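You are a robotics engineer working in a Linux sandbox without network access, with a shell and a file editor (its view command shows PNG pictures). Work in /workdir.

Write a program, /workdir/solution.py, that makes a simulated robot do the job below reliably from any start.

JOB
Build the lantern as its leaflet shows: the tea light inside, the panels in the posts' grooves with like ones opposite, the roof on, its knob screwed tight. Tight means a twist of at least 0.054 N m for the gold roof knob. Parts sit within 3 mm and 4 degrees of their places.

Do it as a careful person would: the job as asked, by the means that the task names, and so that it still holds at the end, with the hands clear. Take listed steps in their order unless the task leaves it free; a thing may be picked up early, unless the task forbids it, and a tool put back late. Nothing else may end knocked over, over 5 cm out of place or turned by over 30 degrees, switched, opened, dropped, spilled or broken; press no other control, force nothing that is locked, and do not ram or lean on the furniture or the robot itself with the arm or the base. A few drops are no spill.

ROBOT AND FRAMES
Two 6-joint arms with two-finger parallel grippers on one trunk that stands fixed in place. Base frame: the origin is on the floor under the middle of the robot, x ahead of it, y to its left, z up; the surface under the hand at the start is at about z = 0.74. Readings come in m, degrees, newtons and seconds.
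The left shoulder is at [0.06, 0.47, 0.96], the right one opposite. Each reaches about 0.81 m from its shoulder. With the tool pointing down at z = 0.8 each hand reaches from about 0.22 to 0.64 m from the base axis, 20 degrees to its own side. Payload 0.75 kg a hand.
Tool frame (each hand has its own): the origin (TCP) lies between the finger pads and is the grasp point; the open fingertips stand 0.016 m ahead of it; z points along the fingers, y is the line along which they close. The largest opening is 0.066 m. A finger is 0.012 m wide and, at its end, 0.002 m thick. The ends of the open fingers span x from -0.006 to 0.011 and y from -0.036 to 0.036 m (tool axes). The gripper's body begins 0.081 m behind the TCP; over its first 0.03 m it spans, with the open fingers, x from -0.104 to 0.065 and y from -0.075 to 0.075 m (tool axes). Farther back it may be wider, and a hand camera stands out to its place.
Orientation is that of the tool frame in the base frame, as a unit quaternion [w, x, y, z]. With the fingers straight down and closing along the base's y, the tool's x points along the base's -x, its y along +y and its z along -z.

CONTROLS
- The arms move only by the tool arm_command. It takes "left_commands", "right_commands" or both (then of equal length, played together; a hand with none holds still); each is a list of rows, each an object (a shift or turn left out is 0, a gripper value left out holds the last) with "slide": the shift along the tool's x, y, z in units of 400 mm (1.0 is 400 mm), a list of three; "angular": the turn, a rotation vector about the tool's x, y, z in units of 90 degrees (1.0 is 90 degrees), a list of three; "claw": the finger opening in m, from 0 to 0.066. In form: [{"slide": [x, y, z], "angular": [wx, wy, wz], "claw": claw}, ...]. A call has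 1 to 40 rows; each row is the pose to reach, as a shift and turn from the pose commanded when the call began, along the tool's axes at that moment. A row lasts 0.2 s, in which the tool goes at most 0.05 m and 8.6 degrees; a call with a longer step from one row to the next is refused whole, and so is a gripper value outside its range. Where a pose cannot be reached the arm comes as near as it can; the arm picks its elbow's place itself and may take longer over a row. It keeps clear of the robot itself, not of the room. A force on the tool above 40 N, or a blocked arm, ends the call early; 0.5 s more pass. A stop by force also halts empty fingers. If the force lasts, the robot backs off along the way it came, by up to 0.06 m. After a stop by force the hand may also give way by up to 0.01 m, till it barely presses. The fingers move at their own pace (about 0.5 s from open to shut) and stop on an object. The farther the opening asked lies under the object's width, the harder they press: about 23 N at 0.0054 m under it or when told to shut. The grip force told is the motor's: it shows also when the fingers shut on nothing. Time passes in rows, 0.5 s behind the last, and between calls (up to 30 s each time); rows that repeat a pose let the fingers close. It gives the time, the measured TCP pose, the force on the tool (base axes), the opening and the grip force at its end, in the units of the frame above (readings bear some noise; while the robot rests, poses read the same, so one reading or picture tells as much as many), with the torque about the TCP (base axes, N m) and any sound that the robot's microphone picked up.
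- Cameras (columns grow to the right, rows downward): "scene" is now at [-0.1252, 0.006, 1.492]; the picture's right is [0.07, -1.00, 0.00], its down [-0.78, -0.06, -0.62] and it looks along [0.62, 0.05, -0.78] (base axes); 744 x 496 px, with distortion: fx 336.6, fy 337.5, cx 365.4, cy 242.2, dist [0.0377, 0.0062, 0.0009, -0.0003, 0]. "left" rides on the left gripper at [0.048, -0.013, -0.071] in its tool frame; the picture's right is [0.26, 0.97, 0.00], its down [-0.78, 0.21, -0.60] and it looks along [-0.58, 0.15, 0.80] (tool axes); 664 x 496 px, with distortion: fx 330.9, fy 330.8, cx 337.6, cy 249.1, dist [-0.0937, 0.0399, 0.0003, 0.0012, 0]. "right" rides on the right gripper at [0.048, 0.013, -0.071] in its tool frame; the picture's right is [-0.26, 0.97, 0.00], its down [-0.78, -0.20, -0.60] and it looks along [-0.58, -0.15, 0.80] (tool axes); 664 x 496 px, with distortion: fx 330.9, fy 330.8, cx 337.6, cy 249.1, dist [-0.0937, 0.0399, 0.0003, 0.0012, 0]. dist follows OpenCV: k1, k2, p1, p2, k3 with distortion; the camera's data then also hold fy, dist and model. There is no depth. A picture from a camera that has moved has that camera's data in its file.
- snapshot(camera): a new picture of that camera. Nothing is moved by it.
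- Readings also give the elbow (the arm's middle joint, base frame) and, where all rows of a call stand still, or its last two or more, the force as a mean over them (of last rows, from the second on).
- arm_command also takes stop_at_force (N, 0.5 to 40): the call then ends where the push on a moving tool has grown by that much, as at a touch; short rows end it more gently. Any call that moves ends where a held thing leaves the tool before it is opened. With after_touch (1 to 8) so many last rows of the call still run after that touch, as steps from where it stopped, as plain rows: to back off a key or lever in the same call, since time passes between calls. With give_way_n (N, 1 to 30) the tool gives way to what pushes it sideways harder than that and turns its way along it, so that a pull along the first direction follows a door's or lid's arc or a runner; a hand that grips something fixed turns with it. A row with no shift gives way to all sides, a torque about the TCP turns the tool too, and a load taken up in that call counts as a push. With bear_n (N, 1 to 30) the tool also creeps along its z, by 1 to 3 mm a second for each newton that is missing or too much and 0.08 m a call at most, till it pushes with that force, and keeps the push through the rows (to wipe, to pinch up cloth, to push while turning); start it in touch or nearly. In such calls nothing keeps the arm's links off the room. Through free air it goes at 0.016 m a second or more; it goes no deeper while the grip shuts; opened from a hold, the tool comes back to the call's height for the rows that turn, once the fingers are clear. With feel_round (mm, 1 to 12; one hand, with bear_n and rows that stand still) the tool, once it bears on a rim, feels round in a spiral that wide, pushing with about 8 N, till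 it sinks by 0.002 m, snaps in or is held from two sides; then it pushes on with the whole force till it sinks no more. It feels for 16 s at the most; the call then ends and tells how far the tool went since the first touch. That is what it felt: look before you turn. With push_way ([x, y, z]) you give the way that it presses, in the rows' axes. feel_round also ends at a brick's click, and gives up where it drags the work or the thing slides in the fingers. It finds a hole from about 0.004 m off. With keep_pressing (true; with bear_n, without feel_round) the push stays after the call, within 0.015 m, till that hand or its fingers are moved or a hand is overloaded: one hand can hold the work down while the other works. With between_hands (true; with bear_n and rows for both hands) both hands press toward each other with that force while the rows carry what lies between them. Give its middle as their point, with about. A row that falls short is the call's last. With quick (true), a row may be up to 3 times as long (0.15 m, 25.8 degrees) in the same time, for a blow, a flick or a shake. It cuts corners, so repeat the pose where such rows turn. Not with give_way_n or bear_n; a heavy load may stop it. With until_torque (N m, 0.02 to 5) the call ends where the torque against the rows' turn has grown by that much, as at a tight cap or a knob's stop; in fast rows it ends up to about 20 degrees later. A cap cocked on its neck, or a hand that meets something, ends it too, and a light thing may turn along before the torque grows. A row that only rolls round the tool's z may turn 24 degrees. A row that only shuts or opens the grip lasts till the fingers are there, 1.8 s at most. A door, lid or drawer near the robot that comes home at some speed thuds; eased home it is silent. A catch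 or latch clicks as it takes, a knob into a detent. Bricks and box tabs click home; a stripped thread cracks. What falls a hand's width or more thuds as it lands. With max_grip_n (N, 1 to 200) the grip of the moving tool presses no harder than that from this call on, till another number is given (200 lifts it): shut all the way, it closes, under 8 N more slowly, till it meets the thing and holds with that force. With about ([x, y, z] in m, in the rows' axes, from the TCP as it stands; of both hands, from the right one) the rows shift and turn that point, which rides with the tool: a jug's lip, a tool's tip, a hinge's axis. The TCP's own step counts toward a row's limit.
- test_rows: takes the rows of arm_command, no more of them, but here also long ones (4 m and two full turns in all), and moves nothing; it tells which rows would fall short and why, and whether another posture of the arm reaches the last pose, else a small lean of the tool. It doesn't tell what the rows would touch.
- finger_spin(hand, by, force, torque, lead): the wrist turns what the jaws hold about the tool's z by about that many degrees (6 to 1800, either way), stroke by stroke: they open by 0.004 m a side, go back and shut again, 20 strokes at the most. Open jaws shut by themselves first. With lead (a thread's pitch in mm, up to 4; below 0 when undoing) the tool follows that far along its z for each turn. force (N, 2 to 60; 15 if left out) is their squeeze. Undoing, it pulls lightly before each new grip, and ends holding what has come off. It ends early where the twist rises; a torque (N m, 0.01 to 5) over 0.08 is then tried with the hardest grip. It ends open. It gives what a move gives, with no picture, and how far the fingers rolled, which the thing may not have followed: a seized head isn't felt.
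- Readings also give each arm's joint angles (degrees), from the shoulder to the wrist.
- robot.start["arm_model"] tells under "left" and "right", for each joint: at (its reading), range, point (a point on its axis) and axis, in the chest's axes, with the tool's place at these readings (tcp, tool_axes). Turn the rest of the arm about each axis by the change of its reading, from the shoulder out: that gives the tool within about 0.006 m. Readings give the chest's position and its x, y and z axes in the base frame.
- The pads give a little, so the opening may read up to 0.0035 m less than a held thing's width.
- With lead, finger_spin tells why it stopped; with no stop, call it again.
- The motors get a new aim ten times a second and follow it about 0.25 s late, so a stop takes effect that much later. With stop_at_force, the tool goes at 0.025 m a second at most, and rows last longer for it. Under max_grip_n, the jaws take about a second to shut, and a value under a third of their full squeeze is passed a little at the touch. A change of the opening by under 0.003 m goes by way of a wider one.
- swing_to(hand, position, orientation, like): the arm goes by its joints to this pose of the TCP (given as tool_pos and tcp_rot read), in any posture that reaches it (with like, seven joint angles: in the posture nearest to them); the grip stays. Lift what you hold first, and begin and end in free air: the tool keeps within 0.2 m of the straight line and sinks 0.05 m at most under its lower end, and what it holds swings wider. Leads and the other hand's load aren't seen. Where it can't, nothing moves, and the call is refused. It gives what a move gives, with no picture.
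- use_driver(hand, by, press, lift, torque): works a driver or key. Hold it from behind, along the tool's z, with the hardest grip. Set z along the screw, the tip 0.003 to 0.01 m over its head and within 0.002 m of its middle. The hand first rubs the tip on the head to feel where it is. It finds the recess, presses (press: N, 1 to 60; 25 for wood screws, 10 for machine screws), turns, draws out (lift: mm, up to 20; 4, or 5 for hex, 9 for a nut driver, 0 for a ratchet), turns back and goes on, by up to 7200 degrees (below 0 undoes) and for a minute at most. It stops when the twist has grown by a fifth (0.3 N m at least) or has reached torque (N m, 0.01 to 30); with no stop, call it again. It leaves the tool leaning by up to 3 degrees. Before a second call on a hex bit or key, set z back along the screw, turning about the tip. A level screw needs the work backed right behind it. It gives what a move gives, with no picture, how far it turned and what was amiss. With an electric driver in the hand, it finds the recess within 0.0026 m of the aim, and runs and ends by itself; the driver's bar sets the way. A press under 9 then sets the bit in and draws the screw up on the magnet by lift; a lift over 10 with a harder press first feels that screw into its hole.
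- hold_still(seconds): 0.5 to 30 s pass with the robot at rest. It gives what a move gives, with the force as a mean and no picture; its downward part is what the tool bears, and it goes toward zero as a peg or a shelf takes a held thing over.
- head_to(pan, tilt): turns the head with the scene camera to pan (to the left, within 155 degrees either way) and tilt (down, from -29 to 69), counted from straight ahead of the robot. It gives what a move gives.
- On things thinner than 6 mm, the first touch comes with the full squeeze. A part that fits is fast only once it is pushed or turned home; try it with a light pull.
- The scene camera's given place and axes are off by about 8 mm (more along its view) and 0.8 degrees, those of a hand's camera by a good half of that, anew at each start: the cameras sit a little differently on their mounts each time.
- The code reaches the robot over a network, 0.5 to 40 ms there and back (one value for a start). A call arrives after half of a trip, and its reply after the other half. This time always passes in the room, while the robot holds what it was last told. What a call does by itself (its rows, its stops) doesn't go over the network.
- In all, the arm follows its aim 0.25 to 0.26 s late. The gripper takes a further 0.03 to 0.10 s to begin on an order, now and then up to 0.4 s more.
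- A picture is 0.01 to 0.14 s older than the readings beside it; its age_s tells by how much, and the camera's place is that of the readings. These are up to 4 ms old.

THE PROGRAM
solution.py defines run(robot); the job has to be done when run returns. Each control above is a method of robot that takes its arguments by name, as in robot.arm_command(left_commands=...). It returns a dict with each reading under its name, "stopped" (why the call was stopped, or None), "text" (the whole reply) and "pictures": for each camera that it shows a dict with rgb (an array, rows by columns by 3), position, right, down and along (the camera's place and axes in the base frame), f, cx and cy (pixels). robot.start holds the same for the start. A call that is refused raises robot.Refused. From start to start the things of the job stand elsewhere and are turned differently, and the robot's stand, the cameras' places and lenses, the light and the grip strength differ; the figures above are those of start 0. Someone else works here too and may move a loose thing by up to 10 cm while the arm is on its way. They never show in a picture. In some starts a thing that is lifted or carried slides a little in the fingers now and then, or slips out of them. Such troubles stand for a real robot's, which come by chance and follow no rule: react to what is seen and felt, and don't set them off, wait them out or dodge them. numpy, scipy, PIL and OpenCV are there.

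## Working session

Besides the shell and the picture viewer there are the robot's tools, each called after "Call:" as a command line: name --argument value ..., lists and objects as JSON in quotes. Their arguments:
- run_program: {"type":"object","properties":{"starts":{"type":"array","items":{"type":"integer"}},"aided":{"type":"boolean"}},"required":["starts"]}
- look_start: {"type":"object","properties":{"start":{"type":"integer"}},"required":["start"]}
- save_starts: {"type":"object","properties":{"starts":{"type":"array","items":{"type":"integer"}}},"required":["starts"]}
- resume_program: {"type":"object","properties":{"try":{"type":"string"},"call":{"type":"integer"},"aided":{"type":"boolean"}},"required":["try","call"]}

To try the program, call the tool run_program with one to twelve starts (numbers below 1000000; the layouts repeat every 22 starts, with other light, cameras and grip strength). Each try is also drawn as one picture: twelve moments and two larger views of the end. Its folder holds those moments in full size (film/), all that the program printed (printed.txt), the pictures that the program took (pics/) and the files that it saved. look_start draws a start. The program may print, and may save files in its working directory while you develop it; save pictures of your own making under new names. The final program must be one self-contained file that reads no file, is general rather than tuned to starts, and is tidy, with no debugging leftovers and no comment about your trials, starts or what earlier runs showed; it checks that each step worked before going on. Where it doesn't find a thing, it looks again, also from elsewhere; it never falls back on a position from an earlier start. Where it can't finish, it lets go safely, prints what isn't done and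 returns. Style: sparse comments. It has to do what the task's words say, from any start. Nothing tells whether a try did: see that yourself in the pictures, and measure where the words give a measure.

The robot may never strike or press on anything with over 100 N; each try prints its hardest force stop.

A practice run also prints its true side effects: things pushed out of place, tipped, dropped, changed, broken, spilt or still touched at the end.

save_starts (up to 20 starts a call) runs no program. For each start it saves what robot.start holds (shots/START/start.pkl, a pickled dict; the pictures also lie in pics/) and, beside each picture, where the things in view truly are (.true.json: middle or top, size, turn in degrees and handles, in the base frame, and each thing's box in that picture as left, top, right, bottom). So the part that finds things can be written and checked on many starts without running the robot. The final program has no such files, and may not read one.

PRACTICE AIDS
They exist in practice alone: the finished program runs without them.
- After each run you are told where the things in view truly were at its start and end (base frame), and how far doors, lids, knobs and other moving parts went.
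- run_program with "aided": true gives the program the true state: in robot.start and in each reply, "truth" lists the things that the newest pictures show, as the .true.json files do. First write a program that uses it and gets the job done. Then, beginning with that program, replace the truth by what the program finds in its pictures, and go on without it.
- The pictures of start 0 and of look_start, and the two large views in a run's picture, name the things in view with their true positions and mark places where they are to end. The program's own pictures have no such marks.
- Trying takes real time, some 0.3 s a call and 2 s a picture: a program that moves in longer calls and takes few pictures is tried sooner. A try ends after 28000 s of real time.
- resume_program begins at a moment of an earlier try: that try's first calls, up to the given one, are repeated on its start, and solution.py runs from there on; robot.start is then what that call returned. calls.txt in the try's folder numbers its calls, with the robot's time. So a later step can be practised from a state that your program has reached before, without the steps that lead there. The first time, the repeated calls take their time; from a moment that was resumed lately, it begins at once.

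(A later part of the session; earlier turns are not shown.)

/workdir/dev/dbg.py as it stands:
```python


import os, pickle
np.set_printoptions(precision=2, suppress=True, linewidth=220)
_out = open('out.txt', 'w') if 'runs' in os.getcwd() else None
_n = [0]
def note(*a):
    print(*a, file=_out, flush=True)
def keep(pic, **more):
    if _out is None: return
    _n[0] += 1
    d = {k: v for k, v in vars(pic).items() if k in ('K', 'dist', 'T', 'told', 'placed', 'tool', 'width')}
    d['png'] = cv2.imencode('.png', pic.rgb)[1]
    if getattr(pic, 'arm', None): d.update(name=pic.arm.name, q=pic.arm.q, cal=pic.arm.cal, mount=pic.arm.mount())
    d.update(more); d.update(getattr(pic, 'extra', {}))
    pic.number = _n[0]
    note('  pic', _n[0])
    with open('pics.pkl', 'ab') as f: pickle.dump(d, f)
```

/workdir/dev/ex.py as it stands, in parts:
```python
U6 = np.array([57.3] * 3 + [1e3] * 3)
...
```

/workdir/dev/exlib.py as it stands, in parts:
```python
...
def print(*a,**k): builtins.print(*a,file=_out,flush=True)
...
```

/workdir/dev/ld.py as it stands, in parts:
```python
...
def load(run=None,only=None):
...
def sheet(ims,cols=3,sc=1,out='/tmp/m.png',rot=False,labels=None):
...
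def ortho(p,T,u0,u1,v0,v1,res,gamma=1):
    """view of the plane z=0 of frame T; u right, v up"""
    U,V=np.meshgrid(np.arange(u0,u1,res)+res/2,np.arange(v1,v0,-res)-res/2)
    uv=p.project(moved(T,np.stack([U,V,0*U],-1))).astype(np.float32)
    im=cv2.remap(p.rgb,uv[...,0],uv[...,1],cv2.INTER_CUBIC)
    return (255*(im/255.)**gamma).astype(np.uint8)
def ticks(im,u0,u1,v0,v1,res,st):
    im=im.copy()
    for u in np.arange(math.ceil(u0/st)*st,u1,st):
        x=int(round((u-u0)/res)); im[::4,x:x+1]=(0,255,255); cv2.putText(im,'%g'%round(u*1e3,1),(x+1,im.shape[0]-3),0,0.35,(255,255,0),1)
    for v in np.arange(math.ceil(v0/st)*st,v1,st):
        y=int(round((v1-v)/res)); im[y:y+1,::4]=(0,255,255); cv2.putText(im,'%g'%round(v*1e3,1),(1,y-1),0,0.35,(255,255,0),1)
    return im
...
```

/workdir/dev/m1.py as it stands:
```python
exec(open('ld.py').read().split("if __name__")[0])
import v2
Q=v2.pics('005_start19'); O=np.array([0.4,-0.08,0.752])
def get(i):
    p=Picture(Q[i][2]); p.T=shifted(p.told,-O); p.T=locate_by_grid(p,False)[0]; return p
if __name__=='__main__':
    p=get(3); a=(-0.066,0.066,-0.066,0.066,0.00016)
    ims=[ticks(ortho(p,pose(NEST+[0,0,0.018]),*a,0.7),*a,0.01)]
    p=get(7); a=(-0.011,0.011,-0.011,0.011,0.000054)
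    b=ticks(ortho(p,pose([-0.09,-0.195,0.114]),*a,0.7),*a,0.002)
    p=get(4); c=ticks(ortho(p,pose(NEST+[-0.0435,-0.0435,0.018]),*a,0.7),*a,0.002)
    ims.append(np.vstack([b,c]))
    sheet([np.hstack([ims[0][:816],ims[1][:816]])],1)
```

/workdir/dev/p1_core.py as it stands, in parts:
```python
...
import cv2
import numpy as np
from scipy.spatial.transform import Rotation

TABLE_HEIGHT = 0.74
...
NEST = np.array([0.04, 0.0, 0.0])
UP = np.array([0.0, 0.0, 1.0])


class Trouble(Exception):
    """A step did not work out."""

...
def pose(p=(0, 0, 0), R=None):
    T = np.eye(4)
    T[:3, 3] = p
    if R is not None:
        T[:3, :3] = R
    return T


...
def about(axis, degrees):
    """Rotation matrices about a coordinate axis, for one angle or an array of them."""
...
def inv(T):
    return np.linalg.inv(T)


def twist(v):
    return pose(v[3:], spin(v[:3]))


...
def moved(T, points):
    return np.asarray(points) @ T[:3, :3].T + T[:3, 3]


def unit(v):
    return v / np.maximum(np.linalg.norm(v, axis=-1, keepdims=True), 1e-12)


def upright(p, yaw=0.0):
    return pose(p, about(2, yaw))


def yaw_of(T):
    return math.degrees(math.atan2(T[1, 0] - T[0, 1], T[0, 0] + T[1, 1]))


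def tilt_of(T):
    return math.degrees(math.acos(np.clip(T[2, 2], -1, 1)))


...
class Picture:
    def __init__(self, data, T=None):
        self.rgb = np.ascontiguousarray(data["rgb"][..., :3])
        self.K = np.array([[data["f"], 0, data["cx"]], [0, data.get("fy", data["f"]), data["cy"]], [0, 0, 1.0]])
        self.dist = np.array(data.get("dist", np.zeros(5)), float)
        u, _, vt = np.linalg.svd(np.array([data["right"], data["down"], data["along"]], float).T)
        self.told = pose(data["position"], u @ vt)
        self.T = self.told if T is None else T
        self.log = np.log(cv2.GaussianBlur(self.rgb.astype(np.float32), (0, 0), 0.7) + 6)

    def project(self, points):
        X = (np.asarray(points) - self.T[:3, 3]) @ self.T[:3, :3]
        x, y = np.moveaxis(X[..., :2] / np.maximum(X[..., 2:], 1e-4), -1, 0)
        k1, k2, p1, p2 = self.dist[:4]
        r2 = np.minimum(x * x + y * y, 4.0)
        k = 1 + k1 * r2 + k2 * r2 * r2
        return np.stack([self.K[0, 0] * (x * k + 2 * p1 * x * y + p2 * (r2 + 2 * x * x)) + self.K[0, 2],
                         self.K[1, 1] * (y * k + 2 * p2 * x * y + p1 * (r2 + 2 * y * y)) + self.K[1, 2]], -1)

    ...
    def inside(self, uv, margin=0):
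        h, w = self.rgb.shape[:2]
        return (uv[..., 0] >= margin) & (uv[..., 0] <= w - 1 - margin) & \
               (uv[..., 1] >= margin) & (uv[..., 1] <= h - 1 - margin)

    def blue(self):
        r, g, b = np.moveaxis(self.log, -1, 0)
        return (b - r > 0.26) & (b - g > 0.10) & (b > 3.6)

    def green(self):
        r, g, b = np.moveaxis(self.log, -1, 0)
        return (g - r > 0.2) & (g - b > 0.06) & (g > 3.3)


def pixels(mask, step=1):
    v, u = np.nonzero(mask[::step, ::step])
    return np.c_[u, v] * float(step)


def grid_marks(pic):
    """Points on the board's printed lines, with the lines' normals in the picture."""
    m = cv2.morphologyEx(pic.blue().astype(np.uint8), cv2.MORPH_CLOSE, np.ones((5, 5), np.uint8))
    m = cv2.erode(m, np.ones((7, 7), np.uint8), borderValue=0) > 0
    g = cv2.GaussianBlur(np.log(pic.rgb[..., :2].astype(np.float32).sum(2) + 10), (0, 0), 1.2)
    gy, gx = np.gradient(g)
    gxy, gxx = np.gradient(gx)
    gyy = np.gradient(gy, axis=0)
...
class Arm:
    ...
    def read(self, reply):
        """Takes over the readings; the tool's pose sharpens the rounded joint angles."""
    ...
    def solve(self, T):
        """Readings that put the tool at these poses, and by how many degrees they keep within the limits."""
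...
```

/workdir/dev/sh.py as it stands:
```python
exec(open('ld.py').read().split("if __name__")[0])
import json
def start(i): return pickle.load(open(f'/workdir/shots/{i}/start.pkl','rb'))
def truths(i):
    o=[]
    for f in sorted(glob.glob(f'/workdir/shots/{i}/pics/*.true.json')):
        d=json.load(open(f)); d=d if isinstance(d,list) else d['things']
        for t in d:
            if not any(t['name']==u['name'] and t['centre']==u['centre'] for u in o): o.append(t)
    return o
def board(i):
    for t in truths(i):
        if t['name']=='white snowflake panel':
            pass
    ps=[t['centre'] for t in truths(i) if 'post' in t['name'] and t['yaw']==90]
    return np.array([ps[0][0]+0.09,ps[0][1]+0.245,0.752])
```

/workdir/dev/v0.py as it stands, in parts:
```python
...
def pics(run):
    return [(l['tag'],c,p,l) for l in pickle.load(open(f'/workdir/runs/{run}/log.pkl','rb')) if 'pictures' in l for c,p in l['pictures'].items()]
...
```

View /tmp/m.png

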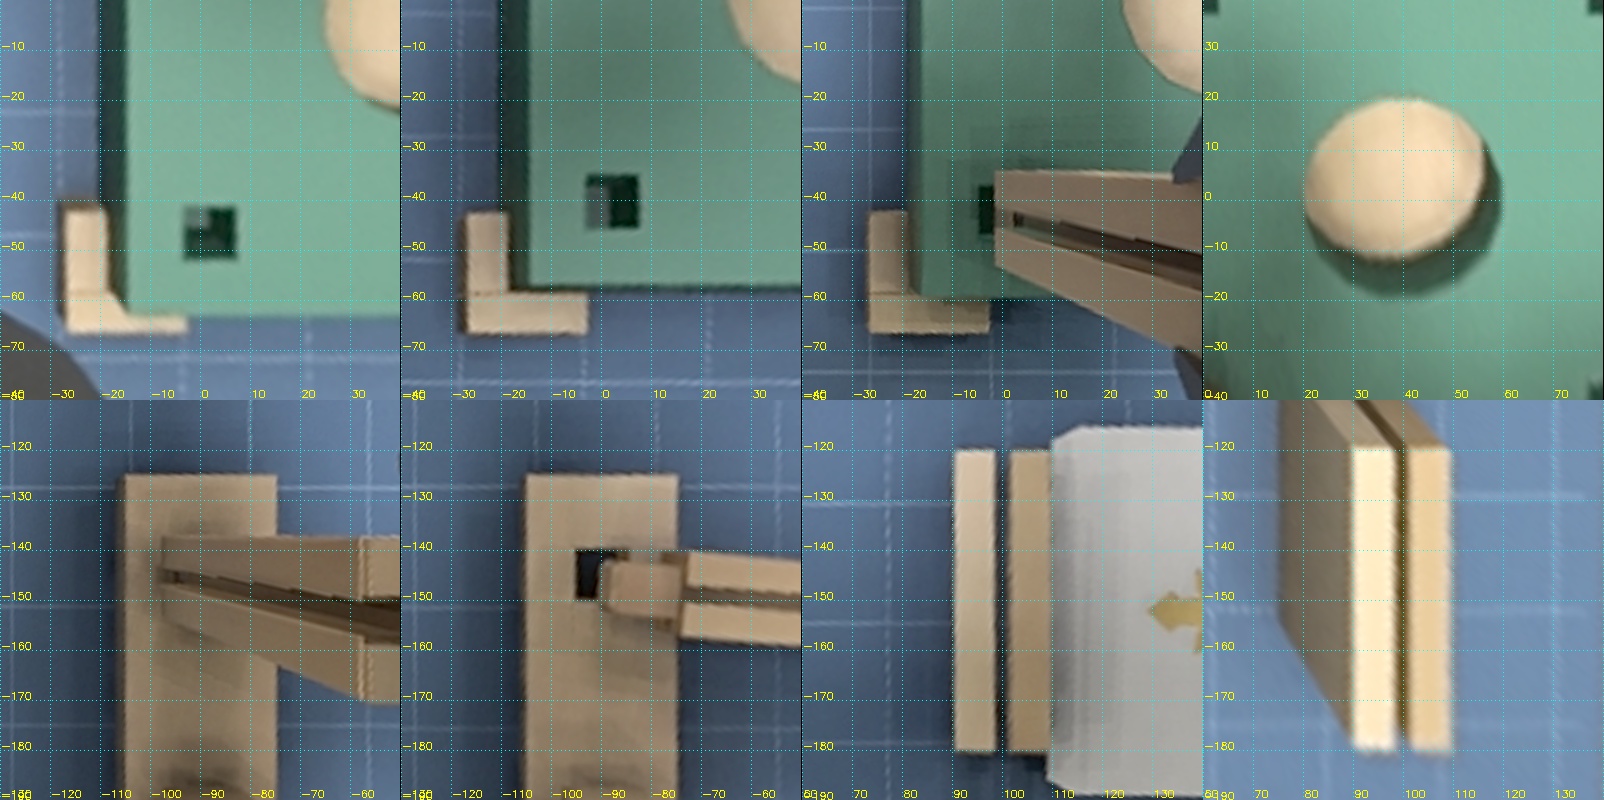

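```bash
cd /workdir/dev; cat > t.py <<'EOF'
exec(open('sh.py').read())
def chroma(rgb): l=np.log(rgb.astype(float)+6); return np.stack([l[...,0]-l[...,1],l[...,2]-l[...,1]],-1)
for i in range(24):
    s=start(i); o=[]
    for cam in ('scene','left','right'):
        p=Picture(s['pictures'][cam]); m=p.blue()
        rgb=p.rgb[m]; 
        o+=[np.median(chroma(rgb),0),int(np.median(rgb[:,1]))] if m.sum()>500 else ['-']
        if cam!='scene':
            f=p.rgb[200:480:,:60] ; o+=[np.percentile(p.rgb[400:480,20:80].max(-1),[50]).astype(int)]
    print(i,*o)
P=load('010'); Q=load('011'); W=load('012')
def at(p,X,name):
    uv=p.project(X).round().astype(int); c=p.rgb[uv[1]-1:uv[1]+2,uv[0]-1:uv[0]+2].reshape(-1,3).mean(0)
    print(name,p.number,c.round(),chroma(c)-np.median(chroma(p.rgb[p.blue()]),0))
for i in (1,2,6,7,11):
    p=P[i]
    for X,n in (([0.04,-0.035,0.018],'base'),([-0.018,0,0.008],'base side'),([0.04,0,0.012],'recess'),([-0.098,-0.15,0.06],'post'),([-0.086,-0.142,0.114],'post top'),([0.098,-0.18,0.08],'white'),([0.098,0.18,0.08],'white'),([0.058,-0.295,0.05],'red'),([0.058,0.295,0.05],'red'),([0.007,-0.125,0.025],'knob'),([-0.083,0.084,0.018],'light'),([-0.025,0.24,0.02],'roof'),([-0.035,0.21,0.05],'block'),([-0.19,0,-0.012],'table')):
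        if p.inside(p.project(X),3): at(p,X,n)
EOF
python3 t.py | awk 'NR<=24{print;next}{print | "sort"}'
```

```text
0 [-0.31  0.29] 88 [-0.23  0.26] 95 [25] [-0.3  0.3] 93 [146]
1 [-0.31  0.3 ] 72 [-0.33  0.3 ] 80 [145] [-0.31  0.29] 84 [25]
2 [-0.32  0.3 ] 88 [-0.3   0.28] 88 [16] [-0.29  0.3 ] 78 [162]
3 [-0.27  0.29] 93 [-0.34  0.36] 74 [14] [-0.33  0.34] 92 [187]
4 [-0.26  0.26] 76 [-0.33  0.3 ] 97 [35] [-0.26  0.27] 92 [195]
5 [-0.32  0.3 ] 82 [-0.31  0.28] 84 [35] [-0.3   0.31] 82 [177]
6 [-0.27  0.27] 88 [-0.3   0.29] 83 [15] [-0.31  0.28] 87 [27]
7 [-0.29  0.32] 88 [-0.33  0.33] 90 [34] [-0.28  0.3 ] 85 [174]
8 [-0.31  0.3 ] 90 [-0.31  0.31] 88 [113] [-0.34  0.33] 93 [176]
9 [-0.31  0.31] 85 [-0.33  0.33] 74 [20] [-0.35  0.33] 97 [30]
10 [-0.34  0.3 ] 84 - [33] [-0.27  0.27] 94 [190]
11 [-0.33  0.32] 84 [-0.3   0.28] 93 [42] [-0.36  0.33] 88 [184]
12 [-0.28  0.29] 81 [-0.31  0.31] 111 [39] [-0.29  0.29] 87 [181]
13 [-0.33  0.32] 79 [-0.32  0.3 ] 128 [52] [-0.31  0.31] 108 [38]
14 [-0.35  0.3 ] 79 [-0.28  0.27] 91 [18] [-0.32  0.3 ] 86 [178]
15 [-0.27  0.26] 77 [-0.29  0.29] 81 [30] [-0.28  0.26] 87 [201]
16 [-0.33  0.32] 76 [-0.33  0.33] 80 [19] [-0.31  0.3 ] 91 [27]
17 [-0.27  0.28] 89 [-0.33  0.33] 83 [34] [-0.26  0.25] 94 [211]
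18 [-0.3   0.29] 74 [-0.31  0.3 ] 90 [19] [-0.28  0.28] 81 [168]
19 [-0.12  0.18] 83 [-0.29  0.27] 91 [23] [-0.29  0.3 ] 83 [168]
20 [-0.32  0.3 ] 75 - [16] [-0.3   0.32] 91 [187]
21 [-0.28  0.28] 76 [-0.32  0.3 ] 82 [14] [-0.32  0.31] 83 [170]
22 [-0.29  0.3 ] 84 [-0.29  0.28] 101 [20] [-0.22  0.25] 90 [192]
23 [-0.26  0.27] 80 [-0.31  0.3 ] 76 [27] [-0.3   0.29] 85 [25]
base 1 [ 95. 149. 123.] [-0.15 -0.45]
base 11 [29. 28. 28.] [ 0.31 -0.31]
base 2 [ 93. 149. 123.] [-0.16 -0.46]
base 6 [ 78. 121. 104.] [-0.12 -0.45]
base 7 [ 83. 129. 110.] [-0.13 -0.45]
base side 1 [19. 35. 34.] [-0.22 -0.3 ]
base side 11 [16. 30. 29.] [-0.22 -0.35]
base side 2 [27. 51. 51.] [-0.26 -0.28]
base side 6 [15. 28. 26.] [-0.19 -0.36]
base side 7 [19. 38. 39.] [-0.27 -0.27]
block 1 [255. 255. 254.] [ 0.28 -0.27]
block 6 [37. 36. 36.] [ 0.3  -0.31]
block 7 [222. 220. 219.] [ 0.3 -0.3]
knob 1 [53. 53. 50.] [ 0.29 -0.31]
knob 11 [217. 192. 147.] [ 0.42 -0.55]
knob 2 [246. 212. 144.] [ 0.43 -0.65]
knob 6 [221. 192. 141.] [ 0.43 -0.6 ]
knob 7 [207. 180. 136.] [ 0.42 -0.57]
light 1 [185. 179. 158.] [ 0.32 -0.39]
light 2 [233. 226. 207.] [ 0.31 -0.36]
light 6 [231. 225. 214.] [ 0.31 -0.35]
light 7 [221. 216. 205.] [ 0.31 -0.35]
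post 1 [96. 78. 58.] [ 0.48 -0.54]
post 11 [84. 67. 50.] [ 0.5  -0.57]
post 2 [97. 80. 63.] [ 0.47 -0.49]
post 7 [89. 71. 53.] [ 0.5  -0.56]
post top 1 [30. 29. 27.] [ 0.31 -0.34]
post top 11 [119.  96.  69.] [ 0.5 -0.6]
post top 2 [240. 199. 147.] [ 0.47 -0.57]
post top 6 [200. 167. 129.] [ 0.46 -0.55]
post top 7 [129. 104.  75.] [ 0.49 -0.61]
recess 1 [224. 191. 149.] [ 0.44 -0.51]
recess 11 [36. 36. 39.] [ 0.29 -0.23]
recess 2 [243. 207. 161.] [ 0.44 -0.52]
recess 6 [192. 163. 130.] [ 0.45 -0.52]
recess 7 [204. 175. 141.] [ 0.44 -0.51]
red 1 [29. 29. 27.] [ 0.3  -0.31]
red 11 [43. 21. 22.] [ 0.88 -0.26]
red 2 [81. 32. 26.] [ 1.13 -0.43]
red 6 [19. 18. 18.] [ 0.31 -0.33]
red 7 [66. 26. 24.] [ 1.09 -0.39]
roof 1 [255. 255. 254.] [ 0.28 -0.27]
roof 6 [37. 37. 36.] [ 0.28 -0.33]
roof 7 [100. 104. 101.] [ 0.25 -0.33]
table 2 [43. 42. 41.] [ 0.3  -0.29]
table 7 [36. 37. 37.] [ 0.27 -0.31]
white 1 [123. 123. 115.] [ 0.29 -0.33]
white 1 [42. 40. 39.] [ 0.32 -0.29]
white 11 [104. 102.  99.] [ 0.31 -0.33]
white 2 [116. 119. 113.] [ 0.27 -0.32]
white 2 [123. 123. 117.] [ 0.29 -0.33]
white 6 [100. 103. 100.] [ 0.26 -0.32]
white 6 [37. 35. 35.] [ 0.33 -0.31]
white 7 [96. 99. 98.] [ 0.26 -0.31]
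white 7 [99. 99. 96.] [ 0.3  -0.32]
```

```bash
cd /workdir/dev; cat > t.py <<'EOF'
exec(open('m1.py').read().split("\nif __name__")[0])
ims=[]
a=(-0.012,0.012,-0.012,0.012,0.00006)
for i,y in ((7,-0.195),(8,-0.195),(9,-0.195),(10,-0.245)):
    try:
        p=get(i); ims.append(ticks(ortho(p,pose([-0.09,y,0.114]),*a,0.7),*a,0.002))
    except Exception as e: print(i,e)
P=load('011',[11,12,13]); R=load('010',[19,15])
a=(-0.012,0.012,-0.018,0.006,0.00006)
for p in (P[11],P[12]):
    ims.append(ticks(ortho(p,pose([-0.098,-0.145,0.114],about(2,-90)@about(0,90)),*a,0.6),*a,0.002))
a=(-0.012,0.012,-0.012,0.012,0.00006)
for p in (P[11],P[12]):
    ims.append(ticks(ortho(p,pose([-0.09,-0.145,0.114]),*a,0.6),*a,0.002))
sheet(ims,4,1)
EOF
python3 t.py
```

```text
(no output)
```

View /tmp/m.png

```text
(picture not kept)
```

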